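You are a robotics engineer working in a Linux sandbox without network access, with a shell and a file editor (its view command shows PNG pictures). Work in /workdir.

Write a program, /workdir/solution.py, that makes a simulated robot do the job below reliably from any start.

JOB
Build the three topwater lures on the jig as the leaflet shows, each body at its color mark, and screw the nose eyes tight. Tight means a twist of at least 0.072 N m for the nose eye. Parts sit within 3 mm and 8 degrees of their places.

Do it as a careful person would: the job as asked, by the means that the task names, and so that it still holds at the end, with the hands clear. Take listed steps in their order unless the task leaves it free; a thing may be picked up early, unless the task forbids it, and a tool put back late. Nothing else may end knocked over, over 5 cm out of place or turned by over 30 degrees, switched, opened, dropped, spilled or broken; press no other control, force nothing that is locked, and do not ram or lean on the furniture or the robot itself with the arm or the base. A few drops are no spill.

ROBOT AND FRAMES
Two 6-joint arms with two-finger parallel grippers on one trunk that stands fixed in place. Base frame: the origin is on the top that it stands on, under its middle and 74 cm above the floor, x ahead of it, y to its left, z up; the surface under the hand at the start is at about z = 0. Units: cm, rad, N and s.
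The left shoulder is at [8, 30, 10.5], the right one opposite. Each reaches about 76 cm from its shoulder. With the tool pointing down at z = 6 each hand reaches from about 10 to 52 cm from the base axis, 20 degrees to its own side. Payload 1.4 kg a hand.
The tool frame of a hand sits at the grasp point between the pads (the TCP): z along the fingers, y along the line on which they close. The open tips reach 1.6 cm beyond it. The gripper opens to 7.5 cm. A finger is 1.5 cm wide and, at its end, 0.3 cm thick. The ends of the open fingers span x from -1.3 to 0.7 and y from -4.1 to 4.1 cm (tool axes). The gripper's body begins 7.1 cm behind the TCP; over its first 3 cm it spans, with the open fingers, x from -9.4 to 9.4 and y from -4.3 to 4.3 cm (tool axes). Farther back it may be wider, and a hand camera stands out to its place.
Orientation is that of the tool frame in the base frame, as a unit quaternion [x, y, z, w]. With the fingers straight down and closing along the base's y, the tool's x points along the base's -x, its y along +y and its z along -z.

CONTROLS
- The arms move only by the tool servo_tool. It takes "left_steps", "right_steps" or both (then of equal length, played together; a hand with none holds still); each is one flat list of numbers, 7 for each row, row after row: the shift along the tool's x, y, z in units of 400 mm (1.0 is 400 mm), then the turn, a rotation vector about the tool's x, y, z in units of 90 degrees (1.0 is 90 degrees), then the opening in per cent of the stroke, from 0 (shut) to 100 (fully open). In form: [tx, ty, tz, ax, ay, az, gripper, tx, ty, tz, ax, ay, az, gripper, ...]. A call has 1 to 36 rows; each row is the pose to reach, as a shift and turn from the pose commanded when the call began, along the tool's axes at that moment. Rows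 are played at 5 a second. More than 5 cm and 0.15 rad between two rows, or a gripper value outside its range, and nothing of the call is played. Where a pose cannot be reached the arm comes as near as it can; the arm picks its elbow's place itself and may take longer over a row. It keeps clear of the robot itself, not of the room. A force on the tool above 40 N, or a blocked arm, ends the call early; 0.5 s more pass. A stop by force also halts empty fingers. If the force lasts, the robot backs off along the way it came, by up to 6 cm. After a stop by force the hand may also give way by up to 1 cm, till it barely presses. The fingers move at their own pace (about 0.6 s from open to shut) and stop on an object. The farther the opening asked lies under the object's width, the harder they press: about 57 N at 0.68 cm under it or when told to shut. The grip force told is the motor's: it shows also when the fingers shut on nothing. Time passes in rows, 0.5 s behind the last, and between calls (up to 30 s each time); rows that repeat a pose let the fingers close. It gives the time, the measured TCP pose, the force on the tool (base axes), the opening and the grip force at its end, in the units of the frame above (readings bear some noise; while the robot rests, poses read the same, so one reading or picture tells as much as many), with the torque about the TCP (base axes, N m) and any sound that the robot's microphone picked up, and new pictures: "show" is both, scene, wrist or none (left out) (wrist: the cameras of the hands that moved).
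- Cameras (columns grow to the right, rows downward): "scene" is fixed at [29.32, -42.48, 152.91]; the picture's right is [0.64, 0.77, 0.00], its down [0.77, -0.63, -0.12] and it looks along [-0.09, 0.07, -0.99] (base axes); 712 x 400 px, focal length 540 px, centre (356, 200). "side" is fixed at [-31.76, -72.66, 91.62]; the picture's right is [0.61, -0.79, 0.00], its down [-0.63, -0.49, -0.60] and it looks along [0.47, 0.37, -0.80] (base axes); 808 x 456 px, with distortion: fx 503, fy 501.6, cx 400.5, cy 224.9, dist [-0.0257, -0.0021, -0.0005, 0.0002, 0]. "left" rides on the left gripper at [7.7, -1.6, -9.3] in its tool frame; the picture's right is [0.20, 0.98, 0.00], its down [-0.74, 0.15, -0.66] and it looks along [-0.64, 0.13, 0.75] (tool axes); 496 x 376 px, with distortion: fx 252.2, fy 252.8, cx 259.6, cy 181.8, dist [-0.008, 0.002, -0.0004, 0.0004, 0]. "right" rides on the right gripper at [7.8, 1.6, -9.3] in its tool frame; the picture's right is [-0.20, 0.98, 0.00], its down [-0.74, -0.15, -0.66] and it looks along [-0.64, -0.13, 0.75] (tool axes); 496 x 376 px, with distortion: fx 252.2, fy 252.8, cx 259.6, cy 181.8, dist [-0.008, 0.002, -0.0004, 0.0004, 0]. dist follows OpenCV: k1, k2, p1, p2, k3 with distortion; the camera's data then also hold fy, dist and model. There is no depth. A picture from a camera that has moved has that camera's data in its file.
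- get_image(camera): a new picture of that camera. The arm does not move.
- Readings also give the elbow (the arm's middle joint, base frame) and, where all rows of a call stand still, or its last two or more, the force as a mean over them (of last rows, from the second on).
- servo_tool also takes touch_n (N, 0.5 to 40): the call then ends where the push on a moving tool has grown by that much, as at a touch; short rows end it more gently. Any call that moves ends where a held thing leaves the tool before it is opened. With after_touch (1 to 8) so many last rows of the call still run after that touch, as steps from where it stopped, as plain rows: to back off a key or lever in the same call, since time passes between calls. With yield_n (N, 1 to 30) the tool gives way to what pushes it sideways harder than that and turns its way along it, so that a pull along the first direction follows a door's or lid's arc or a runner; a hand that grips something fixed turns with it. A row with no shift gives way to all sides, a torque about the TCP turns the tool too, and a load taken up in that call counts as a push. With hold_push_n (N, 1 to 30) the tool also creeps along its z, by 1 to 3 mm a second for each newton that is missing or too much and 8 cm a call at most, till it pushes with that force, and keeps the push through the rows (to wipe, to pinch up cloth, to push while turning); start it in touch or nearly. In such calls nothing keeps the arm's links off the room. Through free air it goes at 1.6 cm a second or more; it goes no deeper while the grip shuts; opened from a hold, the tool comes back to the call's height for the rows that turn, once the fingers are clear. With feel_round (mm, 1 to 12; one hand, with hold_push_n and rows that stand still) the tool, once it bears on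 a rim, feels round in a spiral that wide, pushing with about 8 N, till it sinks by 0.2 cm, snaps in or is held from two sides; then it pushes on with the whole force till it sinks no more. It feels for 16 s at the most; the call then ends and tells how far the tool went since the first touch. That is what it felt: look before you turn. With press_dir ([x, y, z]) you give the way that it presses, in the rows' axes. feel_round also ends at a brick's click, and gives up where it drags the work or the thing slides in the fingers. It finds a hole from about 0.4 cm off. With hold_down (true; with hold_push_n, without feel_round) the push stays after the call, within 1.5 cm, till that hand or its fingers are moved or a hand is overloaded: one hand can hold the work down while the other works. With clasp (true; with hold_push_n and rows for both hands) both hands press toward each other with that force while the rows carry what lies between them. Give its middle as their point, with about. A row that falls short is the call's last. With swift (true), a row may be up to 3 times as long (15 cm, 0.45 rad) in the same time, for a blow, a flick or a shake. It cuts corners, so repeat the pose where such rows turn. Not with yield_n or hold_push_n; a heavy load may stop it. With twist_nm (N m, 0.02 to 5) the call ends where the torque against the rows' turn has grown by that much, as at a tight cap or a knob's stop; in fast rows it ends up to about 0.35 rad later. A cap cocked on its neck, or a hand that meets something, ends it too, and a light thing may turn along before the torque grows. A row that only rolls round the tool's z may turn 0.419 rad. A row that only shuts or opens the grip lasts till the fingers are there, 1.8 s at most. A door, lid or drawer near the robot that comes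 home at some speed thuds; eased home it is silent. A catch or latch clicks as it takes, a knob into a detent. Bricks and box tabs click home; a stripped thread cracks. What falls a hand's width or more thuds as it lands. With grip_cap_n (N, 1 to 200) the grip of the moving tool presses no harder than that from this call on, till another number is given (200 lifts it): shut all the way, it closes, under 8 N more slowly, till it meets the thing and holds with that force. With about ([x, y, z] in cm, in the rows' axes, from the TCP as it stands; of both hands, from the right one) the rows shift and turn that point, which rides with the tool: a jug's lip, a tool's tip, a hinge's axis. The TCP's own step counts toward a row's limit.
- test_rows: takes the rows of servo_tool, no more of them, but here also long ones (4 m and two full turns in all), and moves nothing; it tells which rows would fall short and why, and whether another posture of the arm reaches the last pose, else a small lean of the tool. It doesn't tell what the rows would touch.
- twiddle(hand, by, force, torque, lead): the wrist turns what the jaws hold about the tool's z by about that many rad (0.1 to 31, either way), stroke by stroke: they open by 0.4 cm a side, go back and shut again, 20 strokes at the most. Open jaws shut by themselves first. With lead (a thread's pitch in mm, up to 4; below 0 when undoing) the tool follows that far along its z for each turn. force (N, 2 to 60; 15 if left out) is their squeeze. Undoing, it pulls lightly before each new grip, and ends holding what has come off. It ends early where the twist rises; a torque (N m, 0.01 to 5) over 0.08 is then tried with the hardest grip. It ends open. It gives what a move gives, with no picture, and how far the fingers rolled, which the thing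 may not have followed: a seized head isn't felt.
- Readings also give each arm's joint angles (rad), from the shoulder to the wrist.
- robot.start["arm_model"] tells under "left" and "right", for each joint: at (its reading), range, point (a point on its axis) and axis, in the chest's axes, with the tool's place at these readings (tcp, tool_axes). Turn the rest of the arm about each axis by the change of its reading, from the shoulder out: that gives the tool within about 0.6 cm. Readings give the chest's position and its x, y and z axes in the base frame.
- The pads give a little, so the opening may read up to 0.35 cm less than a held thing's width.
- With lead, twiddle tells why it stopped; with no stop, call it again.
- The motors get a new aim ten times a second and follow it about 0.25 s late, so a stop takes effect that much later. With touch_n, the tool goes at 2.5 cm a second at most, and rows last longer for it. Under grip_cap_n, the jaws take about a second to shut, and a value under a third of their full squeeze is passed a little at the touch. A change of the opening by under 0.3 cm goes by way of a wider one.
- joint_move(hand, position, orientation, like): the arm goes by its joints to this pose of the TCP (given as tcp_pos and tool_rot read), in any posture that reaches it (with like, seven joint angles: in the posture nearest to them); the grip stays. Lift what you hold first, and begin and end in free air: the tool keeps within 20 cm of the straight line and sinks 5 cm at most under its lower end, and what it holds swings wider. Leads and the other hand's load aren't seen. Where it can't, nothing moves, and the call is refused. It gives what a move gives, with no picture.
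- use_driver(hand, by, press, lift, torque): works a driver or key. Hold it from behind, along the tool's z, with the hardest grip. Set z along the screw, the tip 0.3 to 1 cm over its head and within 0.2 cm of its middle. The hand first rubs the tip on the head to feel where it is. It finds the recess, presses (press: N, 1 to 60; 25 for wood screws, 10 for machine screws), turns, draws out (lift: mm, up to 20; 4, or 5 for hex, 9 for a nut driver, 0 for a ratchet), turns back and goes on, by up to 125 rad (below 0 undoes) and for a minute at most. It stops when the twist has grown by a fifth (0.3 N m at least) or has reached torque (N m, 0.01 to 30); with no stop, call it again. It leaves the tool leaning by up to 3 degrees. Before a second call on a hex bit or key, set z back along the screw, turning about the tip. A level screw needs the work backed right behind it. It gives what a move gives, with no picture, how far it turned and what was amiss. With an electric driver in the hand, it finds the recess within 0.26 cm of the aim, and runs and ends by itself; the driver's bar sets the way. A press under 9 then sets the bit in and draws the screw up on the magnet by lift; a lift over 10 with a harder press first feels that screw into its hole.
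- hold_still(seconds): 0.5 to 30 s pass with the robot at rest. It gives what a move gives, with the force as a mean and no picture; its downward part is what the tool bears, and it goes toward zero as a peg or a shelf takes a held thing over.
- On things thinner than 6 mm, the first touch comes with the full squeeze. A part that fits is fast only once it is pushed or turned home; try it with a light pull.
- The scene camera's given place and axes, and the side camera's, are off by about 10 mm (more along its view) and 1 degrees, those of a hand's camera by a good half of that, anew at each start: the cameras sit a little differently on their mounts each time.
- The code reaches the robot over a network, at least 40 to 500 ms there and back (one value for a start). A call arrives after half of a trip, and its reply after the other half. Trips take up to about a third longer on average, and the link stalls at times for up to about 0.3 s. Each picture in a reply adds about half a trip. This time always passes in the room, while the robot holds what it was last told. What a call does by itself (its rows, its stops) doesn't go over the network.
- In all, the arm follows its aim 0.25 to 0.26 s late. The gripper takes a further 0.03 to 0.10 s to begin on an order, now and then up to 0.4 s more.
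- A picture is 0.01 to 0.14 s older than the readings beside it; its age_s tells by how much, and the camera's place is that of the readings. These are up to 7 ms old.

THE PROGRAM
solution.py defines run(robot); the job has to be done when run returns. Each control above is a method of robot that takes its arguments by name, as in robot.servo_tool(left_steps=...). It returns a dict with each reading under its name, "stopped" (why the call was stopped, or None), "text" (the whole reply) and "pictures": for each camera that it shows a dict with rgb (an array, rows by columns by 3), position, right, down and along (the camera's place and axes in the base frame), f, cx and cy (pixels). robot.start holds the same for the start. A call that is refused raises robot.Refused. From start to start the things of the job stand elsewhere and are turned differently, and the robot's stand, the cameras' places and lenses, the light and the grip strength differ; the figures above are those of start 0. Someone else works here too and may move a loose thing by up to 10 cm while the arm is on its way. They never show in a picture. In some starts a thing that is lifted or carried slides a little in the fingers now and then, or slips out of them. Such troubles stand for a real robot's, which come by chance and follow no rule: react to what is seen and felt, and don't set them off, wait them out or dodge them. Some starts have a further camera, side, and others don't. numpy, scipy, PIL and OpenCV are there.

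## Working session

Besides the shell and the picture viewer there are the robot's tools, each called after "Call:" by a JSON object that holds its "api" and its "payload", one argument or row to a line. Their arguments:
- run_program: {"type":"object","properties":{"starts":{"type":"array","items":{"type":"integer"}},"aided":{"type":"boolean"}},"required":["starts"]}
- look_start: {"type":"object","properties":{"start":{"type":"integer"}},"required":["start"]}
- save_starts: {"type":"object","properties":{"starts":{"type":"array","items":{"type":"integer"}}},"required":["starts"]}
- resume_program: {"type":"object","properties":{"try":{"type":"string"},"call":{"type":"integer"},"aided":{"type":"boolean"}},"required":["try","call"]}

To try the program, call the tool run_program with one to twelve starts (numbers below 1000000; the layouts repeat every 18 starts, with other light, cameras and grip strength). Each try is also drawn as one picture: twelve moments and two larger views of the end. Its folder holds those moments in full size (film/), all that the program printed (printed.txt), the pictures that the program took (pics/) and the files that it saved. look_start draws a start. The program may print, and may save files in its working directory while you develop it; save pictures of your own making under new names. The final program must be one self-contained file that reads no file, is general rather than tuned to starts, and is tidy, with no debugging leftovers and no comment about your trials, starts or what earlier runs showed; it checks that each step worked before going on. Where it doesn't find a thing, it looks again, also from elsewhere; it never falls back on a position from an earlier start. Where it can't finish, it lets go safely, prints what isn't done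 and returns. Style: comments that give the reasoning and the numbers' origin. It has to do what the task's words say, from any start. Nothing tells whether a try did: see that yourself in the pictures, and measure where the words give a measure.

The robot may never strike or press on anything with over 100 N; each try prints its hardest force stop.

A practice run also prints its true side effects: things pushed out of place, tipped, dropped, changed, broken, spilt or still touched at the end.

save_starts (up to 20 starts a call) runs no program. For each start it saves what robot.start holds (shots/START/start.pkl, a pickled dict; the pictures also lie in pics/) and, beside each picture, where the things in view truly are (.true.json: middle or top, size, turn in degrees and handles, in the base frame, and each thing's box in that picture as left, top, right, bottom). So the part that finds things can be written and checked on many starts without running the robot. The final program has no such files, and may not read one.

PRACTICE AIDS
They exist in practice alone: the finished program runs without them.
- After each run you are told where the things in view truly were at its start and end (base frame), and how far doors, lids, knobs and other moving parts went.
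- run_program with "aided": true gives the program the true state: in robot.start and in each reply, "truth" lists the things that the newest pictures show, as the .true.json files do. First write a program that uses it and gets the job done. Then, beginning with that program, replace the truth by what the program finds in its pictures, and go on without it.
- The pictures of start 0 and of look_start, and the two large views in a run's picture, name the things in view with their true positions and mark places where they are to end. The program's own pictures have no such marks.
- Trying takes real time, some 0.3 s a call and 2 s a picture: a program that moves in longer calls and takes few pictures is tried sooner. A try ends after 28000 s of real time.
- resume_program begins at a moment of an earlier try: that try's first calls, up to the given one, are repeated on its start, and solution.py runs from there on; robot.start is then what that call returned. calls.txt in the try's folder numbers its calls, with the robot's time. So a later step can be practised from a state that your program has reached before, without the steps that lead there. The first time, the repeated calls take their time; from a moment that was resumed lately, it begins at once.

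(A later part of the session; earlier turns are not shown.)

```bash
cd /workdir && cat src/70_job.py
```

```text
# ---------------------------------------------------------------- the job

JIG_TOP = BLOCKS["jig"][2]
TIP = JIG_TOP + SHAFT_LENGTH

# The leaflet's steps 2 to 8: kind of part, its colour if it matters, and the mark that it goes to.
MARKS = ("green", "orange", "white")
STEPS = ([("shaft", None, m) for m in MARKS] + [("propeller", None, m) for m in MARKS] +
         [("bead", None, m) for m in MARKS] + [("body", m, m) for m in MARKS] + [("propeller", None, "orange")] +
         [("head", c, m) for c, m in zip(("yellow", "black", "red"), MARKS)] + [("eye", None, m) for m in MARKS])

AHEAD = deg(2)          # tightening turns a lure clockwise by about this much
EYE_SEAT = 0.4          # a nose eye slides this far over the tip before its thread begins
THREAD = deg(1440)      # from there it takes four turns
SWING = deg(105)        # the wrist rolls 118 degrees either way
TIGHT = 0.12            # N m over the wrist's friction: the 0.072 asked for, and room for the reading's noise of 0.02


class Style:
    """How a kind of part is held.

    height: of the TCP over the part's foot. width: what the fingers read when they hold it. sides: the
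    hand's yaws to the part, in degrees. lift: how far it is drawn straight up off its pin. travel: the
    heights over the goal that the hand must be able to take.
    """

    def __init__(self, part):
        self.height, self.width, self.opening = dict(
            shaft=(6.2, 0.2, 2.4), propeller=(1.05, 1.02, 2.6), bead=(1.05, 1.25, 2.8),
            body=(part.height - 1.3, 2.35, 4.2), head=(1.85, 2.4, 4.2), eye=(1.65, 1.17, 2.8))[part.kind]
        self.pitches, self.sides = (10, 15, 20, 25, 30, 35, 40, 45, 50), np.arange(0, 180, 10)
        self.lift, self.travel = 3.5, (1.5, -2.5)
        if part.kind == "shaft":
            self.lift, self.travel = 8.0, (0, 8.0)
        if part.kind == "propeller":    # by the hub, with the blades along the pads
            self.sides = (0,)
        if part.kind == "head":         # it has eight faces, and the pads would roll it off a corner
            self.sides = (22.5, 67.5, 112.5, 157.5)
        if part.kind == "eye":          # nearly upright for screwing, with the ring along the pads
            self.pitches, self.sides, self.lift, self.travel = (0, 3, 6, 10), (0, 10, 20, 160, 170), 2.0, (0.4, -1)

    def fits(self, width):
        """Whether the fingers have shut on the right thing; an empty pedestal reads 0.84."""
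        return abs(width - self.width) < max(0.09, 0.11 * self.width)

    def empty(self, width):
        return width < 0.45 * self.width


class Search:
    """Chooses where to poke next: a belief about the unseen offset of a hole, thinned by each miss.

    spread: how far the offset may be off. window: how near a poke must come to get in.
    """

    def __init__(self, spread, window):
        self.window = np.array(window)
        axes = [np.arange(-8, 9) * s / 2 for s in spread]
        self.grid = np.stack(np.meshgrid(*axes, indexing="ij"), -1)
        self.belief = (1 + ((self.grid / spread) ** 2).sum(-1) / 3) ** -3.0     # with long tails
        self.blur = 1.4 * self.window / spread

    def best(self):
        chance = gaussian_filter(self.belief, self.blur, mode="constant")
        return self.grid[np.unravel_index(chance.argmax(), chance.shape)]

    def missed(self, at):
        self.belief *= 1 - 0.9 * np.exp(-(((self.grid - at) / self.window) ** 4).sum(-1))


class Job:
    def __init__(self, robot):
        self.robot = robot
        self.parts = stock()
        self.arm = Arm(robot)
        self.survey, self.chain = self.arm.survey, self.arm.chain
        self.sight, self.plan = Sight(self.arm, self.parts), Planner(self.arm, self.parts)
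        self.stacks = {mark: [] for mark in SLOTS}      # what is on the jig, from below
        self.above = {}         # where the fixed camera shows each block
        self.bias = None        # by how much that is off, once the hand camera has told
        self.turn = 0.0         # of the held part about its axis, at which it is to be put on
        self.screwed = 0.0      # how far the present nose eye has been turned

    # ---- finding the blocks

    def guess(self, name, picture):
        """Places a block roughly by the fixed camera, whose told pose puts the table some cm off."""
        others = [place for other, place in self.above.items() if other != name]
        last = self.above.get(name) if self.used(name) else None

        def allowed(x, y, yaw):
            free = np.all([np.isfinite(x)] + [np.hypot(x - p[0], y - p[1]) > 12 for p in others], 0)
            if last is None:
                return free
            # A board with few parts left looks alike from all sides; it is only ever pushed a little way.
            return free & (np.hypot(x - last[0], y - last[1]) < 15) & (abs(wrap(yaw - last[2])) < 0.8)

        self.above[name] = find_from_above(picture, name, self.parts, allowed)
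        self.expect(name)

    def used(self, name):
        return any(part.board == name != part.host for part in self.parts)

    def expect(self, name):
        if self.bias is None:
            self.survey.reset(name, self.above[name], [1.7, 1.7, 0.04])
        else:
            self.survey.reset(name, self.above[name] + self.bias, [1.0, 1.0, 0.04])

    def view(self, name, aside=0.0):
        """Looks at a whole block with the hand camera, from 7 cm short of it. Tells whether it is there."""
        self.expect(name)
        r, bearing = self.chain.polar(self.survey.block(name)[:3, 3])
        self.plan.travel(self.plan.at(np.clip(r - 7, 16, 45), bearing, self.plan.cruise(), bearing + aside), look=True)
        if not self.sight.block(name):
            return False
        if self.bias is None:
            self.bias = (self.survey.x[Survey.BLOCK[name]] - self.above[name]) * [1, 1, 0]
        return True

    def parks(self, name):
        """Bearings at which the arm can wait off a block, the farthest first: over the others, or straight ahead.

        They are kept within 1.2 rad, short of the mast on the one side and of what stands behind the arm on the other.
        """
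        bearings = {other: self.chain.polar(self.survey.block(other)[:3, 3])[1] for other in BLOCKS}
        own = bearings.pop(name)
        return sorted(np.clip([*bearings.values(), 0.0], -1.2, 1.2), key=lambda park: -abs(park - own))

    def locate(self, name):
        """Finds a block anew: the arm swings out of the fixed camera's way, to one side and then to another."""
        for park, aside in zip(self.parks(name), (0.0, 0.4, -0.4)):
            self.plan.travel(self.plan.at(20, park, self.plan.cruise(), park))
            self.guess(name, Picture(self.robot.get_image(camera="scene")["pictures"]["scene"]))
            if self.view(name, aside):
                return
        raise Stuck(f"the {NAMES[name]} is not found")

    def survey_table(self):
        arm, picture = self.arm, Picture(self.robot.start["pictures"]["scene"])
        for name in ("tall", "small", "jig"):       # the easiest to tell first
            self.guess(name, picture)
        r, bearing = self.chain.polar(arm.pose[:3, 3])
        calibrated = self.sight.calibrate()
        arm.jump(self.plan.at(r - 3, bearing, 17, bearing))
        for swing in (-0.4, 0.4, -0.8):             # other backgrounds for the fingers, if need be
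            if not calibrated:
                self.plan.travel(self.plan.at(24, bearing + swing, 17, bearing + swing), look=True)
                calibrated = self.sight.calibrate()
        if not calibrated:
            raise Stuck("the hand camera does not make out the fingers")
        for name in ("jig", "small", "tall"):
            if not self.view(name):
                self.locate(name)

    def see(self, name):
        """Fits a block in the newest picture; the boards are loose and may have slid a little."""
        if not (self.sight.block(name, 0.02) or self.sight.block(name, 0.5)):
            raise Moved(name)

    def inspect(self, part):
        """Looks for a part in its place from high above, if need be from three sides."""
        r, bearing = self.chain.polar(self.plan.world(part)[:3, 3])
        for aside in (0.0, 0.5, -0.5):
            self.plan.travel(self.plan.at(max(r - 5, 15), bearing, self.plan.cruise(), bearing + aside), look=True)
            self.see(part.host)
            if self.sight.standing(part):
                return
        raise Missing(f"a {part.kind} is not where it should be on the {NAMES[part.host]}")

    # ---- taking a part

    def take(self, part, mark, style):
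        arm, board = self.arm, part.board
        grip, self.turn = self.plan.grasp(part, self.site(mark, JIG_TOP if part.kind == "shaft" else TIP), style)

        def tool(z):
            return shift(z=z) @ self.plan.world(part) @ grip

        # The open fingers pass down beside a shaft; other parts are looked at from just above.
        hover = 1.0 if part.kind == "shaft" else min(part.height - style.height + 2.3, style.lift)

        def approach():
            high = self.plan.lifted(tool(hover), tool(hover + (8 if part.kind == "shaft" else 4))[2, 3])
            self.plan.travel(high, opening=style.opening, look=True)
            self.see(board)
            arm.go(tool(hover), settle=True, look=True)
            self.see(board)

        approach()
        if not self.sight.standing(part):
            self.inspect(part)
            approach()
        arm.creep(tool(0.3), step=0.8)
        arm.creep(tool(0))
        arm.fine(tool(0), (0, 0, 0), 0.1)
        arm.grip(0, grip_cap_n=25, look=True)       # firm, yet a wrong move makes the part slide instead of bend
        if not style.fits(arm.width):
            raise Stuck(f"the fingers shut to {arm.width} cm, not on the {part.kind}")
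        self.sight.block(board, 0.12)               # an off-centre grip drags the board along
        LOG("grip error", (inv(tool(0)) @ arm.pose)[:3, 3])  # DEV
        if abs(arm.pose[2, 3] - tool(0)[2, 3]) > (0.2 if part.kind == "eye" else 0.4):
            raise Stuck(f"the {part.kind} is gripped too high or too low")
        part.place, part.host = inv(arm.pose) @ self.plan.world(part), "hand"
        part.place[:3, 3] -= part.place[1, 3] * np.eye(3)[1]        # the pads centre it
        HELD(self, part, "gripped")  # DEV
        arm.creep(shift(z=2.0) @ arm.pose, step=0.6)

    def check_held(self, part, style):
        if style.empty(self.arm.width):
            raise Stuck(f"the {part.kind} has left the fingers")
        if part.kind != "body":     # it widens upward and so cannot slide down; its stripes would mislead the fit
            self.sight.held(part)

    # ---- putting it on

    def site(self, mark, z):
        return self.survey.block("jig") @ shift(*SLOTS[mark], z)

    def seat(self, mark):
        """Height at which the next part comes to rest on a mark's stack."""
        return JIG_TOP + sum(part.shape.height for part in self.stacks[mark])

    def tool(self, part, mark, z, offset=(0, 0), more=0.0):
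        """Tool pose that has the held part upright with its foot at height z over a mark's slot."""
        return self.site(mark, z) @ shift(*offset) @ spin(self.turn + more) @ inv(part.place)

    def foot(self, part, mark):
        """Where the held part's foot is, from the slot of a mark."""
        return (inv(self.site(mark, 0)) @ self.arm.pose @ part.place)[:3, 3]

    def leave(self, part, mark, z, turn, style):
        part.host, part.place = "jig", shift(*SLOTS[mark], z) @ spin(turn)
        self.arm.grip(style.opening, look=True)

    def insert(self, part, mark, style):
        """Stands a shaft in its slot, which takes the tail eye only within about 0.6 mm and 6 degrees."""
        arm = self.arm

        def tool(z, off=(0, 0, 0)):
            return self.tool(part, mark, JIG_TOP + z, off[:2], off[2])

        self.plan.travel(tool(5), look=True)
        self.see("jig")
        self.check_held(part, style)
        HELD(self, part, "carried")  # DEV
        arm.go(tool(TAIL + 0.7), settle=True, look=True)
        self.see("jig")
        # Sliding or twisting it on the jig would roll the thin rod in the fingers, so it is only poked straight down.
        search = Search([0.07, 0.07, deg(4)], [0.09, 0.055, deg(5.5)])
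        for attempt in range(24):
            off = search.best()
            if attempt % 4 == 0:
                self.check_held(part, style)
            arm.creep(tool(TAIL + 0.25, off))
            arm.fine(tool(TAIL + 0.2, off), part.place[:3, 3], 0.06)
            arm.creep(tool(TAIL - 0.4, off), look=attempt % 4 == 3)
            foot = self.foot(part, mark)
            LOG("poke", off, foot)  # DEV
            if foot[2] < JIG_TOP + TAIL - 0.25:
                arm.creep(tool(-0.3, off), look=True)
                self.check_held(part, style)
                LOG("home", self.foot(part, mark))  # DEV
                HELD(self, part, "low")  # DEV
                if self.foot(part, mark)[2] < JIG_TOP + 0.5:
                    return self.leave(part, mark, JIG_TOP, self.turn, style)
            search.missed(np.r_[foot[:2], off[2]])
        raise Stuck("the shaft does not enter its slot")

    def find_tip(self, part, mark, depth):
        """Lets the held part down over the shaft's tip till its foot is depth below it. Returns the offset used.

        The bores are countersunk and the shaft tilts toward them, so about 1.5 mm off still gets in.
        """
        arm, search = self.arm, Search([0.11, 0.11], [0.11, 0.11])
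        for _ in range(10):
            off = search.best()
            arm.creep(self.tool(part, mark, TIP + 0.55, off))
            arm.creep(self.tool(part, mark, TIP + 0.3, off))
            arm.fine(self.tool(part, mark, TIP + 0.3, off), part.place[:3, 3], 0.07, 4)
            feet = []
            for z in TIP - np.arange(0.05, depth + 0.35, 0.26):
                arm.creep(self.tool(part, mark, z, off))
                feet.append(self.foot(part, mark))
                LOG("  down", round(z, 2), off, feet[-1], TRUE(part, self))  # DEV
                if DEV.get("pull") and part.kind == "eye": continue  # DEV
                if feet[-1][2] < TIP - depth:
                    return off
                if feet[-1][2] > z + 0.33:      # it bears on the tip; more push would tip it in the pads
                    break
            if part.kind == "eye" and self.caught(part, mark, off):
                return off
            search.missed(feet[0][:2])          # after the first touch the shaft leans along
        raise Stuck(f"the {part.kind} does not go onto the shaft")

    def caught(self, part, mark, off):
        """Tells by a pull whether a nose eye that seemed to stop short is on its thread all the same.

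        On its thread it is only 0.2 cm lower than on the tip's rim, and it may have slid as much in the pads.
        A caught eye lifts the lure; the pull is half as long as the tail eye, which so stays in its slot.
        """
        bottom = self.foot(part, mark)[2]
        self.arm.creep(self.tool(part, mark, bottom + TAIL / 2, off), look=True)
        if not self.sight.risen(self.stacks[mark], self.foot(part, mark)[2] - bottom):
            return False
        part.place = part.place @ shift(z=TIP - EYE_SEAT - bottom)
        self.arm.creep(self.tool(part, mark, TIP - EYE_SEAT, off))
        return True

    def thread(self, part, mark, style):
        """Puts a part on a shaft."""
        arm = self.arm
        self.plan.travel(self.tool(part, mark, TIP + style.travel[0]), settle=part.kind != "eye", look=True)
        self.see("jig")
        self.check_held(part, style)
        HELD(self, part, "carried")  # DEV
        if part.kind == "eye":
            return self.start_thread(part, mark, style)
        off = self.find_tip(part, mark, 0.6)

        def tool(z, more):
            return self.tool(part, mark, z, (0, 0), more)

        # Blades and painted eyes are turned as the leaflet's top view shows them, once the shaft guides the part.
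        obstacles = self.plan.obstacles(skip=self.stacks[mark])
        more, low = 0.0, TIP - 2.0
        if part.kind in ("propeller", "head"):
            for option in sorted(wrap(AHEAD - self.turn, np.pi) + np.array([-np.pi, 0, np.pi]), key=abs):
                if all(self.plan.margin(tool(low - 1, option * f), style.opening, obstacles) > 0.3 for f in (0.5, 1)):
                    more = option
                    break
        # It is led down till the fingertips near the stack or the tip the gripper's body, and slides the rest.
        lowest = max(self.seat(mark) + max(0.1, FINGERTIP + 0.25 - style.height), TIP - 6.0 - style.height)
        for z in np.linspace(low, lowest, 12):
            if self.plan.margin(tool(z, more), style.opening, obstacles) < 0.6:
                break
            low = z
        LOG("turn", np.degrees([self.turn, more]), low, self.seat(mark))  # DEV
        middle = max(low, TIP - 3.0)
        arm.creep(tool(middle, 0), step=0.7)
        if more:
            arm.trace([tool(middle, a) for a in np.linspace(0, more, int(abs(more) / 0.1) + 2)])
        arm.creep(tool(low, more), step=1.0)
        arm.fine(tool(low, more), part.place[:3, 3], 0.12, 2)       # a tilted shaft would flick it on springing back
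        if self.foot(part, mark)[2] > low + 0.6:
            raise Stuck(f"the {part.kind} binds on the shaft")
        self.leave(part, mark, self.seat(mark), self.turn + more, style)

    # ---- screwing

    def tilt(self, mark, lean):
        """Motion that tilts a lure about its foot toward the robot; its slot allows some 5 degrees."""
        foot = self.site(mark, JIG_TOP)[:3, 3]
        bearing = self.chain.polar(foot)[1]
        return pose(rotm(lean * np.array([np.sin(bearing), -np.cos(bearing), 0])), foot) @ shift(*-foot)

    def wrench(self, mark, style):
        """The hand's pose on a nose eye by its yaw, with the lean that it needs to reach there, and its middle yaw."""
        top = self.site(mark, TIP - EYE_SEAT + style.height)[:3, 3]
        middle = self.chain.polar(top)[1]
        for lean in deg(np.arange(0, 5.1, 0.5)):
            if min(self.plan.reachable(self.tilt(mark, lean) @ pointing_down(top, middle + a, 0))
                   for a in np.linspace(-SWING, SWING, 5)) > 0.015:
                break
        return lambda yaw: self.tilt(mark, lean) @ pointing_down(top, yaw, 0), lean, middle

    def start_thread(self, part, mark, style):
        """Sets a nose eye on the tip and turns it clockwise under some 3 N, so that the thread takes."""
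        arm = self.arm
        off = self.find_tip(part, mark, EYE_SEAT - 0.12)
        _, lean, middle = self.wrench(mark, style)
        sweep = np.pi / 2 + wrap(heading(arm.pose) + np.pi - middle)
        arm.trace([self.tilt(mark, f * lean) @ self.tool(part, mark, TIP - EYE_SEAT - 0.3, off, -f * sweep)
                   for f in np.linspace(0, 1, int(sweep / 0.12) + 2)])
        LOG("started", np.degrees([sweep, lean]), self.foot(part, mark), arm.twist)  # DEV
        self.screwed = sweep
        self.leave(part, mark, TIP - EYE_SEAT, self.turn - sweep, style)

    def tighten(self, part, mark, style):
        """Turns a nose eye in half turns, so that each new grip finds its ring along the pads, till it is tight."""
        arm = self.arm
        hand, _, middle = self.wrench(mark, style)

        def roll(a, b, still=0):
            yaws = np.r_[np.linspace(a, b, int(abs(b - a) / 0.25) + 2)[1:], [b] * still]
            arm.trace([hand(yaw) for yaw in yaws], swift=True)

        if norm(arm.pose[:3, 3] - hand(middle)[:3, 3]) > 1.5:
            self.plan.travel(hand(middle), opening=3.6)
        yaw = middle + wrap(heading(arm.pose) + np.pi - middle)
        free, extra, tight = [0.06], [0.0], False      # the twist while it runs freely, and what exceeds that
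        while not tight:
            if self.screwed > THREAD + deg(400):
                raise Stuck("the nose eye turns without getting tight")
            arm.grip(3.6)
            start = middle + SWING - (middle + SWING - heading(self.plan.world(part))) % np.pi
            roll(yaw, start, 1)
            arm.grip(0, grip_cap_n=200)
            if style.empty(arm.width):
                raise Missing("a nose eye has come off its shaft")
            yaw, end = start, max(start - np.pi, middle - SWING)
            while yaw > end + 0.01 and not tight:
                # The twist is read at rest. Near the thread's end that is done every 6 degrees, since the
                # eye slips in the pads at about 0.2 N m and its ring would wedge in them 45 degrees later.
                step = min(yaw - end, deg(6) if extra[-1] > TIGHT else max(deg(6), THREAD - deg(35) - self.screwed))
                roll(yaw, yaw - step, 2)
                yaw, self.screwed, part.place = yaw - step, self.screwed + step, part.place @ spin(-step)
                extra.append(arm.twist - np.median(free))
                tight = np.mean(extra[-2:]) > TIGHT and min(extra[-2:]) > 0.6 * TIGHT
                LOG("stroke", round(np.degrees(self.screwed)), arm.width, arm.twist, (arm.aim - arm.q)[5].round(3), (inv(self.site(mark, 0)) @ arm.pose)[:3, 3])  # DEV
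                if step > deg(45):
                    free.append(arm.twist)
        # The lure has been twisted to the end of its slot's play; 8 degrees unwind the wrist and set it straight.
        roll(yaw, yaw + deg(8))
        LOG("back", arm.twist)  # DEV
        arm.grip(3.6, look=True)
        if self.screwed < THREAD - deg(200):
            raise Stuck("the nose eye jams before the end of its thread")
        print(f"The nose eye at the {mark} mark is tight: {np.mean(extra[-2:]):.2f} N m "
              f"after {self.screwed / (2 * np.pi):.1f} turns.")

    # ---- the steps

    def choose(self, kind, colour, mark):
        """The nearest free part. Far propellers take a pitched hand, so they go to the marks that have room for it."""
        def distance(T):
            return self.chain.polar(T[:3, 3])[0]

        free = [p for p in self.parts if p.kind == kind and p.host == p.board and colour in (None, p.tint)]
        roomy = distance(self.site(mark, 0)) > min(distance(self.site(m, 0)) for m in MARKS)
        return (max if kind == "propeller" and roomy else min)(free, key=lambda p: distance(self.plan.world(p)))

    def recover(self, part, mark, style, trouble):
        """Brings the hand and what is known up to date after a mishap, so that the step can be tried again."""
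        LOG("RECOVER", repr(trouble))  # DEV
        if part.host == "hand" and style.empty(self.arm.width):
            # It may have slid down the shaft or back onto its pin; the next look there tells.
            if norm(self.foot(part, mark)[:2]) < 1:
                part.host, part.place = "jig", shift(*SLOTS[mark], self.seat(mark)) @ spin(self.turn)
            else:
                part.host, part.place = part.board, part.home
        if part.host != "hand":
            self.arm.grip(style.opening, look=True)
        if isinstance(trouble, Moved):
            self.locate(trouble.args[0])

    def step(self, kind, colour, mark):
        part = self.choose(kind, colour, mark)
        style, trouble, self.screwed = Style(part), None, 0.0
        self.arm.aim_known = False      # the rounding of some twenty calls' rows has added up in the aim
        for _ in range(6):
            try:
                if trouble:
                    self.recover(part, mark, style, trouble)
                if part.host == part.board:
                    self.take(part, mark, style)
                if part.host == "hand":
                    (self.insert if kind == "shaft" else self.thread)(part, mark, style)
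                if kind == "eye":
                    self.tighten(part, mark, style)
                else:
                    self.sight.block("jig")
                    if not self.sight.standing(part):
                        self.inspect(part)
                self.stacks[mark].append(part)
                return
            except Missing:
                raise
            except Stuck as mishap:
                trouble = mishap
        raise trouble

    def review(self):
        """Checks that each lure still stands in its slot, by its head."""
        for stack in self.stacks.values():
            self.inspect(stack[-2])

    def let_go(self):
        """Sets a part that is still held back on its pin, and takes the hand out of the way."""
        for part in self.parts:
            if part.host == "hand":
                def tool(z):
                    return shift(z=z) @ self.survey.block(part.board) @ part.home @ inv(part.place)

                self.plan.travel(tool(Style(part).lift), settle=True, look=True)
                self.sight.block(part.board, 0.1)
                self.arm.creep(tool(0.1))
                part.host, part.place = part.board, part.home
        self.arm.grip(4.2)
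        park = self.parks("jig")[0]
        self.plan.travel(self.plan.at(20, park, 22, park))


def run(robot):
    job, todo = Job(robot), list(STEPS)
    try:
        job.survey_table()
        while todo:
            LOG("STEP", todo[0], DEV["t"])  # DEV
            job.step(*todo[0])
            del todo[0]
        job.review()
        print("The three lures are built.")
    except Exception as trouble:        # whatever went wrong, the hand is not to stay on the work
        LOG("GAVE UP", trouble, __import__("traceback").format_exc()[-900:])  # DEV
        left = ", ".join(f"{kind} at the {mark} mark" for kind, _, mark in todo)
        print(f"Stopped: {trouble}. Not done: {left or 'the last check'}.")
    for _ in range(2):      # after a stop the arm has backed off, so a second go may pass
        try:
            return job.let_go()
        except Stuck as trouble:
            LOG("NO RETREAT", trouble)  # DEV
            print(f"The hand could not be taken clear: {trouble}.")
```

```bash
cd /workdir && cat src/10_geom.py src/20_models.py src/30_vision.py
```

```text
"""Builds the three topwater lures on the jig with the right arm.

The fixed camera gives the rough places of the jig and the two parts boards. The hand camera, calibrated
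on the fingers, then fits their edges before each pick and each placing; a Kalman filter turns these fits
into the blocks' places and the arm's own errors, to about a millimetre. Shafts and bores are found from
there by light pokes, and each nose eye is turned till the wrist reads that it is tight.
"""
from collections import namedtuple

import cv2
import numpy as np
from numpy.linalg import inv, norm
from scipy.ndimage import gaussian_filter, gaussian_filter1d
from scipy.spatial import ConvexHull
from scipy.spatial.transform import Rotation

# ---------------------------------------------------------------- geometry (cm, rad; poses are 4x4)

UP = np.array([0.0, 0.0, 1.0])
deg = np.radians


def unit(v):
    v = np.asarray(v, float)
    return v / norm(v)


def rotm(v):
    """Rotation matrix of a rotation vector."""
    return cv2.Rodrigues(np.array(v, float))[0]


def rotv(R):
    """Rotation vector of a rotation matrix."""
    return Rotation.from_matrix(R[:3, :3]).as_rotvec()


def pose(R=np.eye(3), p=(0, 0, 0)):
    T = np.eye(4)
    T[:3, :3], T[:3, 3] = R, p
    return T


def shift(x=0.0, y=0.0, z=0.0):
    return pose(p=(x, y, z))


def spin(angle):
    return pose(rotm([0, 0, angle]))


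def motion(d):
    """Pose of a six-vector: shift, then rotation vector."""
    return pose(rotm(d[3:]), d[:3])


def six(T):
    return np.r_[T[:3, 3], rotv(T)]


def apply(T, points):
    return np.asarray(points, float) @ T[:3, :3].T + T[:3, 3]


def heading(T):
    return np.arctan2(T[1, 0], T[0, 0])


def wrap(angle, period=2 * np.pi):
    return (angle + period / 2) % period - period / 2


def between(A, B, t):
    return pose(A[:3, :3] @ rotm(t * rotv(A[:3, :3].T @ B[:3, :3])), (1 - t) * A[:3, 3] + t * B[:3, 3])


def pointing_down(p, yaw, pitch):
    """Tool at p with its camera behind it, facing along yaw, the fingers pitched forward."""
    return pose(rotm([0, 0, yaw]) @ rotm([0, -pitch, 0]) @ np.diag([-1.0, 1.0, -1.0]), p)


def slopes(f, n, step=1e-5):
    """Value and Jacobian of f at the zero vector of length n."""
    f0 = f(np.zeros(n))
    return f0, np.array([(f(e * step) - f0) / step for e in np.eye(n)]).T


# ---------------------------------------------------------------- the things and the hand
# Sizes were measured in calibrated pictures. They describe shapes only: where the jig and the two
# boards stand is found anew in every run.

# Direction in RGB in which a material differs from what usually lies beside it.
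TINT = dict(wood=unit([1, 0.2, -1.2]), orange=unit([1, -0.8, -0.7]), green=unit([-1, 2, -1]),
            white=unit([-0.3, 0, 1]), light=unit([1, 1, 1]), black=unit([-1, -1, -1]), red=unit([1, -2, 0]),
            yellow=unit([0.5, 0.8, -2]), brass=unit([0.5, 0, -2]), any=np.zeros(3))


class Shape:
    """A convex turned shape: radii at heights above its foot."""

    def __init__(self, radii, heights):
        self.profile = np.c_[radii, heights].astype(float)
        self.height = self.profile[-1, 1]
        turn = np.arange(12) * np.pi / 6
        self.planes = planes([[r * np.cos(a), r * np.sin(a), z] for r, z in self.profile for a in turn])

    def radius(self, z):
        return np.interp(z, self.profile[:, 1], self.profile[:, 0])

    def outline(self, eye, n):
        """2n edge samples (point, direction, outward) of the silhouette as seen from eye."""
        pr = np.r_[[[0, self.profile[0, 1]]], self.profile, [[0, self.height]]]
        dr, dz = np.diff(pr, axis=0).T
        # Each conical band turns away from the eye at this angle from the direction to the eye.
        lean = dz * pr[:-1, 0] + dr * (eye[2] - pr[:-1, 1])
        edge = np.arccos(np.clip(lean / np.maximum(dz * np.hypot(*eye[:2]), 1e-9), -1, 1))
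        ring = np.repeat(np.arange(1, len(edge)), 2)
        angle = np.repeat(edge, 2)[1:-1]
        rz = pr[ring]
        length = np.hypot(norm(np.diff(rz, axis=0), axis=1) * (np.sin(angle[1:]) > 1e-6), np.diff(angle) * rz[1:, 0])
        run = np.r_[0, np.cumsum(length)]
        at = (np.arange(n) + 0.5) / n * run[-1]
        k = np.searchsorted(run, at) - 1
        halves = []
        for side in (1, -1):
            ends = []
            for f in ((at - run[k]) / length[k] + e for e in (0, 1e-4)):
                r, z = (rz[k] + f[:, None] * (rz[k + 1] - rz[k])).T
                a = np.arctan2(eye[1], eye[0]) + side * (angle[k] + f * (angle[k + 1] - angle[k]))
                ends.append(np.c_[r * np.cos(a), r * np.sin(a), z])
            along = ends[1] - ends[0]
            halves.append(np.stack([ends[0], along / norm(along, axis=1)[:, None],
                                    ends[0] - UP * pr[1:-1, 1].mean()], 1))
        return np.concatenate(halves)


def planes(points):
    return np.unique(ConvexHull(points).equations.round(6), axis=0)


LONG_BODY = Shape([0.50, 0.87, 1.13, 1.26, 1.34], np.linspace(0, 4.8, 5))
SHORT_BODY = Shape([0.58, 0.81, 1.04, 1.21, 1.335], np.linspace(0, 3.8, 5))
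HEAD = Shape([1.32, 1.21, 1.035, 0.79, 0.53], np.linspace(0, 3.0, 5))
BEAD = Shape([0.43, 0.64, 0.7, 0.64, 0.43], np.linspace(0, 1.1, 5))
HUB = Shape([0.55, 0.55], [0, 1.0])
BARREL = Shape([0.62, 0.62, 0.35], [0, 0.9, 1.3])
COLLAR = Shape([0.72, 0.72, 0.42], [0, 0.84, 1.42])
PEDESTAL = Shape([0.43, 0.43], [0, 0.8])
SHAFT_LENGTH = 12.0     # foot of the collar to the tip
TAIL = 1.4              # the tail eye reaches this far below the collar
ROD = 0.15              # radius of the shaft's rod
EYE_HEIGHT = 2.6

# Half length, half width and height of the jig and of the two boards.
BLOCKS = dict(jig=(12.5, 3.2, 2.2), tall=(10.0, 9.5, 1.9), small=(10.0, 9.5, 1.9))
NAMES = dict(jig="jig", tall="board of shafts, bodies and heads", small="board of small parts")
SLOTS = dict(white=(-8.5, 0.6), orange=(0.0, 0.6), green=(8.5, 0.6))


class Part:
    """A part stands on a block (host) or is in the hand; place is the pose of its foot in that frame."""

    def __init__(self, kind, shape, tint, host, x, y, z):
        self.kind, self.shape, self.tint, self.host = kind, shape, tint, host
        self.place = shift(x, y, z)
        self.board, self.home = host, self.place
        self.height = dict(shaft=SHAFT_LENGTH, eye=EYE_HEIGHT).get(kind, shape.height)


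def stock():
    """All parts as they are laid out on the boards."""
    row = (-6.5, 0.0, 6.5)
    parts = [Part("shaft", COLLAR, "brass", "tall", x, 6.5, 1.9) for x in row]
    parts += [Part("body", shape, tint, "tall", x, 0, 1.9)
              for x, shape, tint in zip(row, (LONG_BODY, LONG_BODY, SHORT_BODY), ("green", "white", "orange"))]
    parts += [Part("head", HEAD, tint, "tall", x, -6.5, 1.9) for x, tint in zip(row, ("black", "yellow", "red"))]
    parts += [Part("propeller", HUB, None, "small", x, y, 2.7) for x in (0.2, 7.0) for y in (0.5, 6.8)]
    parts += [Part("bead", BEAD, "red", "small", x, -6.5, 2.7) for x in row]
    parts += [Part("eye", BARREL, "brass", "small", -6.8, y, 2.7) for y in (-1.8, 2.5, 6.8)]
    return parts


PEDESTALS = [part.place for part in stock() if part.host == "small"]

# The hand camera's nominal pose in the tool frame, from the data of its pictures.
CAMERA = pose(Rotation.from_matrix(np.array([[-0.2026, 0.9793, -0.001], [-0.739, -0.153, -0.656],
                                             [-0.6427, -0.1324, 0.7546]]).T).as_matrix(), [7.75, 1.6, -9.34])
FINGERTIP = 1.6         # beyond the TCP


def segment(a, b, n, outward, span=(0.08, 0.92)):
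    """n edge samples (point, direction, outward) of a straight edge."""
    a, b = np.array(a, float), np.array(b, float)
    t = np.linspace(*span, n)[:, None]
    return np.stack([a + t * (b - a), np.tile(b - a, (n, 1)), np.tile(outward, (n, 1))], 1)


def finger_edges(width, camera_y):
    """Outline of both fingers in the tool frame; corners are given from the pad's plane outward."""
    tip, tip_out, tip_far = [0.53, 0, 1.522], [0.576, 0.269, 1.586], [-0.683, -0.037, 1.421]
    knee, root_out = [0.585, 0.754, -1.186], [0.59, 2.468, -5.299]
    root_far, root_near = [-5.304, 0.236, -3.756], [0.749, 0.251, -5.902]
    both = []
    for side in (-1, 1):
        e = [segment(tip_out, knee, 10, [0, 1, 0], (0.12, 0.88)), segment(knee, root_out, 16, [0, 1, 0], (0.08, 0.8)),
             segment(tip, tip_out, 3, [0, 0, 1], (0.35, 0.65))]
        if side < 0 or width / 2 > camera_y + 0.3:      # the camera looks onto this finger's pad
            e += [segment(tip, tip_far, 3, [0, -1, 0], (0.3, 0.7)),
                  segment(tip_far, root_far, 22, [0, -1, 0], (0.05, 0.85))]
        elif width / 2 < camera_y - 0.3:
            e.append(segment(tip, root_near, 20, [0, -1, 0], (0.05, 0.8)))
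        e = np.concatenate(e)
        e[:, 0, 1] += width / 2
        e[:, :, 1] *= side
        both.append(e)
    return np.concatenate(both)


_KNEE = [[0.6, 0.76, -1.2], [0.6, 0.05, -1.2], [-3, 0.1, -1.2], [-3, 0.76, -1.2]]
FINGER = [planes([[0.6, 0, 1.6], [0.6, 0.28, 1.6], [-0.7, 0, 1.5], [-0.7, 0.28, 1.5]] + _KNEE),
          planes(_KNEE + [[0.6, 2.5, -5.3], [0.75, 0.2, -5.9], [-5.4, 0.2, -3.8], [-5.4, 2.5, -5.3],
                          [0.75, 3.2, -7.1], [0.75, 0.2, -7.1], [-7, 0.2, -7.1], [-7, 3.2, -7.1]])]
RAIL = planes([[x, y, z] for x in (-8, 0.7) for y in (-7, 7) for z in (-12, -6.6)])
BODY = planes([[x, y, z] for x in (-9.4, 9.4) for y in (-4.3, 4.3) for z in (-16, -7.1)])


def finger_hulls(width):
    hulls = []
    for side in (-1, 1):
        for hull in FINGER:
            hull = hull.copy()
            hull[:, 3] -= hull[:, 1] * width / 2
            hull[:, 1] *= side
            hulls.append(hull)
    return hulls


def hidden(eye, points, hull, margin):
    """Which points lie behind or in a convex hull, grown by margin, as seen from eye."""
    start = hull[:, :3] @ eye + hull[:, 3] - margin
    rate = (points - eye) @ hull[:, :3].T
    t = -start / np.where(np.abs(rate) < 1e-9, 1e-9, rate)
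    return np.where(rate < 0, t, 0).max(1) < np.where(rate >= 0, t, 1).min(1).clip(None, 1)


def rectangle(x, y, hx, hy, z, nx, ny, span):
    return np.concatenate([segment([x - hx, y + s * hy, z], [x + hx, y + s * hy, z], nx, [0, s, 0], span)
                           for s in (-1, 1)] +
                          [segment([x + s * hx, y - hy, z], [x + s * hx, y + hy, z], ny, [s, 0, 0], span)
                           for s in (-1, 1)])


def turned(edges, T):
    return np.stack([apply(T, edges[:, 0]), edges[:, 1] @ T[:3, :3].T, edges[:, 2] @ T[:3, :3].T], 1)


def blade_edges():
    """Outer half of a propeller's blade along +x: an eight-sided plate, twisted by 0.47 rad."""
    t = np.arange(-3, 4) * np.pi / 4
    corners = np.c_[1.41 + 0.87 * np.cos(t), 0.59 * np.sin(t)[:, None] * [np.cos(0.47), np.sin(0.47)] + [-0.02, 0.5]]
    edges = np.concatenate([segment(a, b, 5, (a + b) / 2 - [1.41, 0, 0.5], (0.15, 0.85))
                            for a, b in zip(corners, corners[1:])])
    return edges[edges[:, 0, 0] > 1.2]


def part_edges(part, eye):
    """Edge samples of a single part in its frame."""
    if part.kind != "propeller":
        return part.shape.outline(eye, 24)
    edges = np.concatenate([turned(blade_edges(), spin(angle)) for angle in (0, np.pi)])
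    return edges[~hidden(eye, edges[:, 0], HUB.planes, 0.1)]


def block_edges(name, eye, parts):
    """Edge samples and their tints of a block with its parts, less what the parts hide, in its frame."""
    half = BLOCKS[name]
    groups = []
    for axis in (0, 1):
        for side in (-1, 1):
            out, along = np.eye(3)[axis] * side, np.eye(3)[1 - axis] * half[1 - axis]
            near = eye @ out > half[axis]
            # The jig's foot is lost in its own shadow, so only its far rims count.
            if not (near and name == "jig"):
                middle = out * half[axis] + UP * (0 if near else half[2])
                groups.append((segment(middle - along, middle + along, 24, out, (0.03, 0.97)),
                               "black" if name == "jig" else "wood", None))
    solids = [(p.shape, p.place, p.tint) for p in parts or () if p.host == name]
    if name == "jig":
        for colour, (x, y) in SLOTS.items():
            mark = rectangle(x, -2.0, 1.8, 0.8, half[2], 10, 6, (0.15, 0.85))
            groups.append((mark, "light" if colour == "white" else colour, None))
            groups.append((rectangle(x, y, 0.75, 0.2, half[2], 4, 0, (0.25, 0.75)), "black", None))
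    if name == "small" and parts:
        solids += [(PEDESTAL, T @ shift(z=-0.8), "black") for T in PEDESTALS]
    for i, (shape, T, tint) in enumerate(solids):
        if tint:
            groups.append((turned(shape.outline(apply(inv(T), eye), 18 if shape.height > 2 else 8), T), tint, i))
    edges = np.concatenate([g[0] for g in groups])
    tints = np.concatenate([np.tile(TINT[g[1]], (len(g[0]), 1)) for g in groups])
    owner = np.concatenate([[g[2]] * len(g[0]) for g in groups])
    seen = np.ones(len(edges), bool)
    for i, (shape, T, _) in enumerate(solids):
        back = inv(T)
        seen &= ~hidden(apply(back, eye), apply(back, edges[:, 0]), shape.planes, 0.05) | (owner == i)
    return edges[seen], tints[seen]


# ---------------------------------------------------------------- pictures

def contrast(step, tint):
    """Size of a step in RGB along a tint; where the tint is zero, any change of colour counts."""
    return np.where(tint.any(-1), (step * tint).sum(-1), norm(step, axis=-1))


class Picture:
    """One picture with its lens; points are in the camera's frame."""

    def __init__(self, data):
        self.rgb = data["rgb"].astype(np.float32)
        self.gradients = {}
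        self.focal = np.array([data["f"], data.get("fy", data["f"])])
        self.centre = np.array([data["cx"], data["cy"]])
        self.dist = np.array(data.get("dist", np.zeros(5)))
        axes = np.array([data["right"], data["down"], data["along"]]).T
        self.told = pose(Rotation.from_matrix(axes).as_matrix(), data["position"])

    def project(self, points):
        z = np.maximum(points[..., 2], 0.5)
        x, y, k = points[..., 0] / z, points[..., 1] / z, self.dist
        r = np.minimum(x * x + y * y, 4)
        g = 1 + k[0] * r + k[1] * r * r
        return self.centre + self.focal * np.stack([x * g + 2 * k[2] * x * y + k[3] * (r + 2 * x * x),
                                                    y * g + 2 * k[3] * x * y + k[2] * (r + 2 * y * y)], -1)

    def inside(self, uv, margin=3):
        return ((uv > margin) & (uv < np.array(self.rgb.shape[1::-1]) - 1 - margin)).all(-1)

    def sample(self, uv, image=None):
        uv = uv.astype(np.float32)
        return cv2.remap(self.rgb if image is None else image, uv[..., 0], uv[..., 1], cv2.INTER_LINEAR,
                         borderMode=cv2.BORDER_REPLICATE)

    def normals(self, edges):
        """Pixels and outward pixel normals of edge samples."""
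        uv = self.project(edges[:, 0])
        along = self.project(edges[:, 0] + 1e-3 * edges[:, 1]) - uv
        n = along[:, ::-1] * [-1, 1] / (norm(along, axis=1)[:, None] + 1e-12)
        return uv, n * np.sign(((self.project(edges[:, 0] + 1e-3 * edges[:, 2]) - uv) * n).sum(1))[:, None]

    def scan(self, uv, n, tints, reach):
        """Offset along n, within reach pixels, at which the tint drops most, and the size of that drop."""
        t = np.arange(-reach - 3, reach + 3.01, 0.5)
        line = uv[:, None] + t[None, :, None] * n[:, None]
        profile = sum(self.sample(line + o * (n[:, ::-1] * [1, -1])[:, None]) for o in (-1, 0, 1)) / 3
        drop = contrast(-2 * gaussian_filter1d(profile, 1.4, axis=1, order=1)[:, 5:-5], tints[:, None])
        t = t[5:-5]
        peak = (drop[:, 1:-1] > drop[:, :-2]) & (drop[:, 1:-1] >= drop[:, 2:])
        i = np.argmax(np.where(peak, drop[:, 1:-1] * np.exp(-0.5 * (t[1:-1] / reach) ** 2), -1), 1) + 1
        k = np.arange(len(uv))
        a, b, c = drop[k, i - 1], drop[k, i], drop[k, i + 1]
        return t[i] + 0.25 * (a - c) / np.minimum(a - 2 * b + c, -1e-6), np.where(peak[k, i - 1], b, 0)

    def support(self, uv, n, tints, blur):
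        """How well the picture bears out the edges, for each of many trial placings uv[trial, sample]."""
        if blur not in self.gradients:
            soft = cv2.GaussianBlur(self.rgb, (0, 0), blur)
            self.gradients[blur] = [cv2.Sobel(soft, -1, *d) / 8 for d in ((1, 0), (0, 1))]
        gx, gy = (self.sample(uv, g) for g in self.gradients[blur])
        drop = contrast(-gx * n[..., :1] - gy * n[..., 1:], tints)
        return (np.clip(drop, 0, 12 / blur) * self.inside(uv)).sum(-1)


EDGE_NOISE = 0.5    # px; single edges fit to about 0.15 px, but the errors of neighbours are alike

# The unknowns, what the picture tells about them, and the numbers of edge samples that fit and that are in view.
Fit = namedtuple("Fit", "d information good count")


def fit_edges(picture, model, placing, prior, reaches, start=None):
    """Fits a model's edges to the picture, looking for them within ever fewer pixels (reaches).

    placing(d) is the pose of the model in the camera's frame for unknowns d, whose prior mean is zero
    and covariance prior. model(T) gives the edges and tints in view at pose T.
    """
    d = np.zeros(len(prior)) if start is None else start.copy()
    firm = inv(prior)
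    for reach in reaches:
        T = placing(d)
        edges, tints = model(T)
        if len(edges) < 4:
            return Fit(d, 0 * firm, 0, len(edges))
        uv, n = picture.normals(turned(edges, T))
        offset, strength = picture.scan(uv, n, tints, reach)
        found = strength > 4        # grey levels a pixel: about twice the grain
        points, n, goal = edges[found, 0], n[found], (uv + offset[:, None] * n)[found]
        for _ in range(3):
            miss, J = slopes(lambda e: ((picture.project(apply(placing(d + e), points)) - goal) * n).sum(1), len(d))
            weight = 1 / (1 + (miss / (0.2 * reach)) ** 2) / EDGE_NOISE ** 2
            information = J.T @ (J * weight[:, None])
            d = d - np.linalg.solve(information + firm, J.T @ (weight * miss) + firm @ d)
    return Fit(d, information, int((np.abs(miss) < 0.8).sum()), len(edges))


def match(picture, model, placing, prior):
    """Like fit_edges, but finds the model anywhere within three spreads of the prior."""
    size = len(prior)
    edges, tints = model(placing(np.zeros(size)))
    if len(edges) < 8:
        return Fit(np.zeros(size), 0 * prior, 0, len(edges))
    root = np.linalg.cholesky(prior)
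    points, flow = slopes(lambda e: apply(placing(root @ e), edges[:, 0]).ravel(), size)
    pixel_flow = slopes(lambda e: picture.project((points + flow @ e).reshape(-1, 3)).ravel(), size)[1]
    _, pixels, ways = np.linalg.svd(pixel_flow / np.sqrt(len(edges)), full_matrices=False)
    if pixels[0] < 2:
        return fit_edges(picture, model, placing, prior, [r for r in (6, 4, 3, 2, 2) if r < 2.5 + 3 * pixels[0]])

    # The three directions that move the picture most are searched in steps of about 3 px,
    # and the three best places that lie well apart are refined.
    axes = [np.linspace(-3, 3, 2 * int(min(14, p + 0.5)) + 1) * (p > 0.5) for p in pixels[:3]]
    grid = np.stack(np.meshgrid(*axes), -1).reshape(-1, 3)
    normals = picture.normals(turned(edges, placing(np.zeros(size))))[1]
    support = np.concatenate([
        picture.support(picture.project((points + some @ ways[:3] @ flow.T).reshape(len(some), -1, 3)),
                        normals, tints, 2.2)
        for some in np.array_split(grid, len(grid) // 1000 + 1)])
    reaches = (9, 6, 4, 3, 2) if pixels[0] > 9 else (4, 3, 2, 2)
    fits = []
    for _ in range(3):
        best = grid[support.argmax()]
        fits.append(fit_edges(picture, model, placing, prior, reaches, root @ (best @ ways[:3])))
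        support[norm((grid - best) * pixels[:3], axis=1) < 1.2 * reaches[0]] = 0
    return max(fits, key=lambda fit: fit.good - 0.5 * fit.d @ inv(prior) @ fit.d)
```

```bash
cd /workdir && cat dev/s2.py dev/r1.py dev/s1.py dev/py dev/final.sh dev/build.sh; ls /tmp/*.pkl; cat src/90_dev.py
```

```text
from lib import *
import lib
class Fake: pass
def sight_for(r):
    parts=stock()
    for p,(h,pl) in zip(parts,r['hp']): p.host,p.place=h,pl
    a=Fake();a.mount,a.width,a.picture,a.pose=r['mount'],r['width'],Picture(r['pic']),r['pose']
    a.survey=Survey(None);a.survey.x=r['x'];return Sight(a,parts),parts[r['i']]
def present(r,s,part):
    P=apply(s.survey.block(part.host)@part.place,[0,0,5.3 if part.kind=='shaft' else part.height/2])
    c=[norm(np.array(t['centre'])-P) for t in r['truth'] if NAME[part.kind] in t['name']]
    return min(c,default=9)
if __name__=='__main__':
  S=pickle.load(open(f'/tmp/stand{sys.argv[1]}.pkl','rb'));res=[]
  for r in S:
    s,part=sight_for(r)
    T=inv(s.arm.pose)@s.survey.block(part.host)@part.place
    fit=s.outline(part,lambda d:T@motion(np.r_[d[:3],0,0,d[3]]),[0.06,0.06,0.04,0.07])
    res.append((r['run'][-2:],r['n'],part.kind,'jig' if part.host=='jig' else 'board',present(r,s,part),fit.good,fit.count))
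  pickle.dump(res,open('/tmp/s2.pkl','wb'))
  for k in NAME:
    for h in('board','jig'):
        A=[x for x in res if x[2]==k and x[3]==h]
        if not A: continue
        pr=[x for x in A if x[4]<1.2];ab=[x for x in A if x[4]>=1.2]
        print(k,h,'present',len(pr),'count',pr and np.percentile([x[6] for x in pr],[0,50]),'lowest',[(x[0],x[1],x[5],x[6]) for x in sorted(pr,key=lambda x:x[5]/max(1,x[6]))[:5]])
        print('     absent/unlisted',[(x[0],x[1],x[5],x[6]) for x in ab])
from lib import *
import re
class F: pass
out=[]
for d in sorted(glob.glob('runs/022_*')):
    L=load(d[5:]);last=None;pulls={int(m[1]):float(m[2]) for m in re.finditer(r'\[(\d+)\] risen (\S+)',open(d+'/log.txt').read())};seen=set();prev=None
    for e in L:
        if e[0] not in('draw','held','stand','start') and 'right' in e[3].get('pictures',{}): last=e[3]
        if e[0]=='held' and e[3]=='eye' and e[2]=='carried': prev=(last,e)
        if e[0]=='stand' and e[1] in pulls and stock()[e[2]].kind=='head':
            _,n,i,hp,mount,width,pos,x=e
            h=min([t for t in last['truth'] if 'head' in t['name']],key=lambda t:norm(np.array(t['centre'])-pos[:3,3]))
            out.append(dict(run=d[5:],n=n,i=i,hp=hp,mount=mount,width=width,pose=pos,x=x,pic=last['pictures']['right'],rise=pulls[n],true=h['centre'][2]-12.02))
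            if prev: out.append(dict(out[-1],n=prev[1][1],pose=prev[1][9],pic=prev[0]['pictures']['right'],true=0.));prev=None
pickle.dump(out,open('/tmp/pull.pkl','wb'));print(len(out),[round(c['true'],1) for c in out])
from lib import *
import lib
class Fake: pass
out=[]
for d in sorted(glob.glob(f'runs/{sys.argv[1]}_*')):
    L=load(d[5:]); chain=Chain(L[0][2]); last=None
    for e in L:
        if e[0] not in('draw','held','stand','start') and 'right' in e[3].get('pictures',{}): last=e[3]
        if e[0]=='stand':
            _,n,i,hp,mount,width,pos,x=e
            out.append(dict(run=d[5:],n=n,i=i,hp=hp,mount=mount,width=width,pose=pos,x=x,pic=last['pictures']['right'],truth=last.get('truth')))
pickle.dump(out,open(f'/tmp/stand{sys.argv[1]}.pkl','wb')); print(len(out))
#!/bin/bash
cd /workdir; OMP_NUM_THREADS=1 OPENBLAS_NUM_THREADS=1 PYTHONPATH=$PYTHONPATH:/workdir/dev exec python3 "$@"
#!/bin/bash
# tidy self-contained build
cd /workdir; cat src/[1-8]*.py | grep -v '# DEV$' | cat -s > /tmp/final0.py
python3 - <<'P'
import re,ast
s=open('/tmp/final0.py').read()
# two blank lines round top-level definitions and section rulers
out=[];lines=s.split('\n')
indef=False
for i,l in enumerate(lines):
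    top=l and not l[0].isspace() and not l.startswith((')',']'))
    if top and out and out[-1]=='' and (l.startswith(('def ','class ','# ----')) or indef) and not out[-2].startswith('# ----'):
        out.append('')
    if top: indef=l.startswith(('def ','class '))
    out.append(l)
s='\n'.join(out); ast.parse(s); open('/workdir/solution.py','w').write(s)
P
#!/bin/bash
# dev/build.sh exp  -> solution.py = src + dev tail
cd /workdir; cat src/[1-8]*.py src/90_dev.py dev/$1.py > solution.py; python3 -c "import ast;ast.parse(open('solution.py').read())"
/tmp/g1.pkl
/tmp/h2.pkl
/tmp/pairs.pkl
/tmp/pull.pkl
/tmp/recs017.pkl
/tmp/recs018.pkl
/tmp/s2.pkl
/tmp/snap_017_start18.pkl
/tmp/snap_017_start19.pkl
/tmp/snap_017_start20.pkl
/tmp/snap_017_start21.pkl
/tmp/snap_017_start22.pkl
/tmp/snap_017_start23.pkl
/tmp/snap_017_start24.pkl
/tmp/snap_017_start25.pkl
/tmp/snap_017_start26.pkl
/tmp/snap_017_start32.pkl
/tmp/snap_017_start34.pkl
/tmp/snap_017_start35.pkl
/tmp/stand018.pkl

import pickle, time
np.set_printoptions(precision=3, suppress=True, linewidth=170)
class Stream:
    def append(s, e):
        with open('log.pkl', 'ab') as f: pickle.dump(e, f)
DEV = dict(n=0, log=Stream(), robot=None, t=0, where={})
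def LOG(*a):
    with open('log.txt', 'a') as f: print(f"[{DEV['n']}]", *a, file=f)
def DRAW(picture, T, model, tag):
    DEV['log'].append(('draw', DEV['n'], tag, picture.project(apply(T, model(T)[0][:, 0]))))
class Spy:
    def __init__(s, r):
        s.r = r; s.Refused = r.Refused; DEV['robot'] = s; s.start = dict(r.start)
        s.truth = s.start.get('truth')
        DEV['log'].append(('start', 0, s.start)); LOG('wall', time.strftime('%H:%M:%S'))
    def __getattr__(s, k):
        def f(**kw):
            out = getattr(s.r, k)(**kw)
            DEV['n'] += 1; DEV['log'].append((k, DEV['n'], kw, out)); DEV['t'] = out.get('time', DEV['t'])
            if out.get('pictures') and 'truth' in out: s.truth = out['truth']
            extra = [l for l in out['text'].split('\n') if not l.startswith(('left_', 'right_', 'chest', 'time', 'right joints allow', 'left joints allow', 'taken'))]
            if extra: LOG(k, extra)
            return out
        return f
def TRUTH(name): return [t for t in DEV['robot'].truth if t['name'] == name]
def seed_from_truth(survey):
    j = TRUTH('lure jig')[0]; a = TRUTH('white lure body')[0]; p = TRUTH('propeller')
    by = np.radians(p[0]['yaw']); B = np.mean([t['centre'] for t in p], 0) + rotm([0, 0, by]) @ [-3.6, -3.65, 0]
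    for n, c, y in (('jig', j['centre'], j['yaw']), ('tall', a['centre'], a['yaw']), ('small', B, p[0]['yaw'])):
        survey.reset(n, [c[0], c[1], np.radians(y)], [1, 1, 0.04])

def T_(n): LOG(n, [(t['centre'], t['yaw'], t['tilt']) for t in TRUTH(n)])
def dev_run(robot, main):
    robot = Spy(robot)
    try: main(robot)
    except Exception:
        import traceback; LOG(traceback.format_exc()[-700:])
    LOG('wall', time.strftime('%H:%M:%S'), DEV['t'])
NAME = dict(shaft='shaft', propeller='propeller', bead='bead', body='body', head='head', eye='nose')
def near(name, p):
    c = [t for t in DEV['robot'].truth or [] if name in t['name']]
    return min(c, key=lambda t: norm(np.array(t['centre']) - p)) if c else None
def HELD(job, part, tag):
    """predicted centre vs truth, both relative to the jig (or the board at the pick)"""
    mid = 5.3 if part.kind == 'shaft' else part.height / 2
    P = apply(job.arm.pose @ part.place, [0, 0, mid]); j = near('jig', P)
    if j and tag not in ('gripped', 'lifted'): P = apply(shift(*j['centre'][:2]) @ spin(np.radians(j['yaw'])) @ inv(job.survey.block('jig')), P)
    t = near(NAME[part.kind], P)
    LOG('held', tag, part.kind, 'w', job.arm.width, t and ((np.array(t['centre']) - P).round(2), 'yaw', round(wrap(t['yaw'] - np.degrees(heading(job.arm.pose @ part.place)), 180)), 'tilt', t['tilt']))
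    DEV['log'].append(('held', DEV['n'], tag, part.kind, part.tint, part.height, part.place.copy(), job.arm.mount, job.arm.width, job.arm.pose, job.survey.block('jig')))
def STAND(s, part):
    DEV['log'].append(('stand', DEV['n'], s.parts.index(part), [(p.host, p.place.copy()) for p in s.parts], s.arm.mount, s.arm.width, s.arm.pose, s.survey.x.copy()))
def TRUE(part, job):
    t = near(NAME[part.kind], job.arm.pose[:3, 3])
    return t and (t['centre'], t['tilt'], job.arm.width)
```

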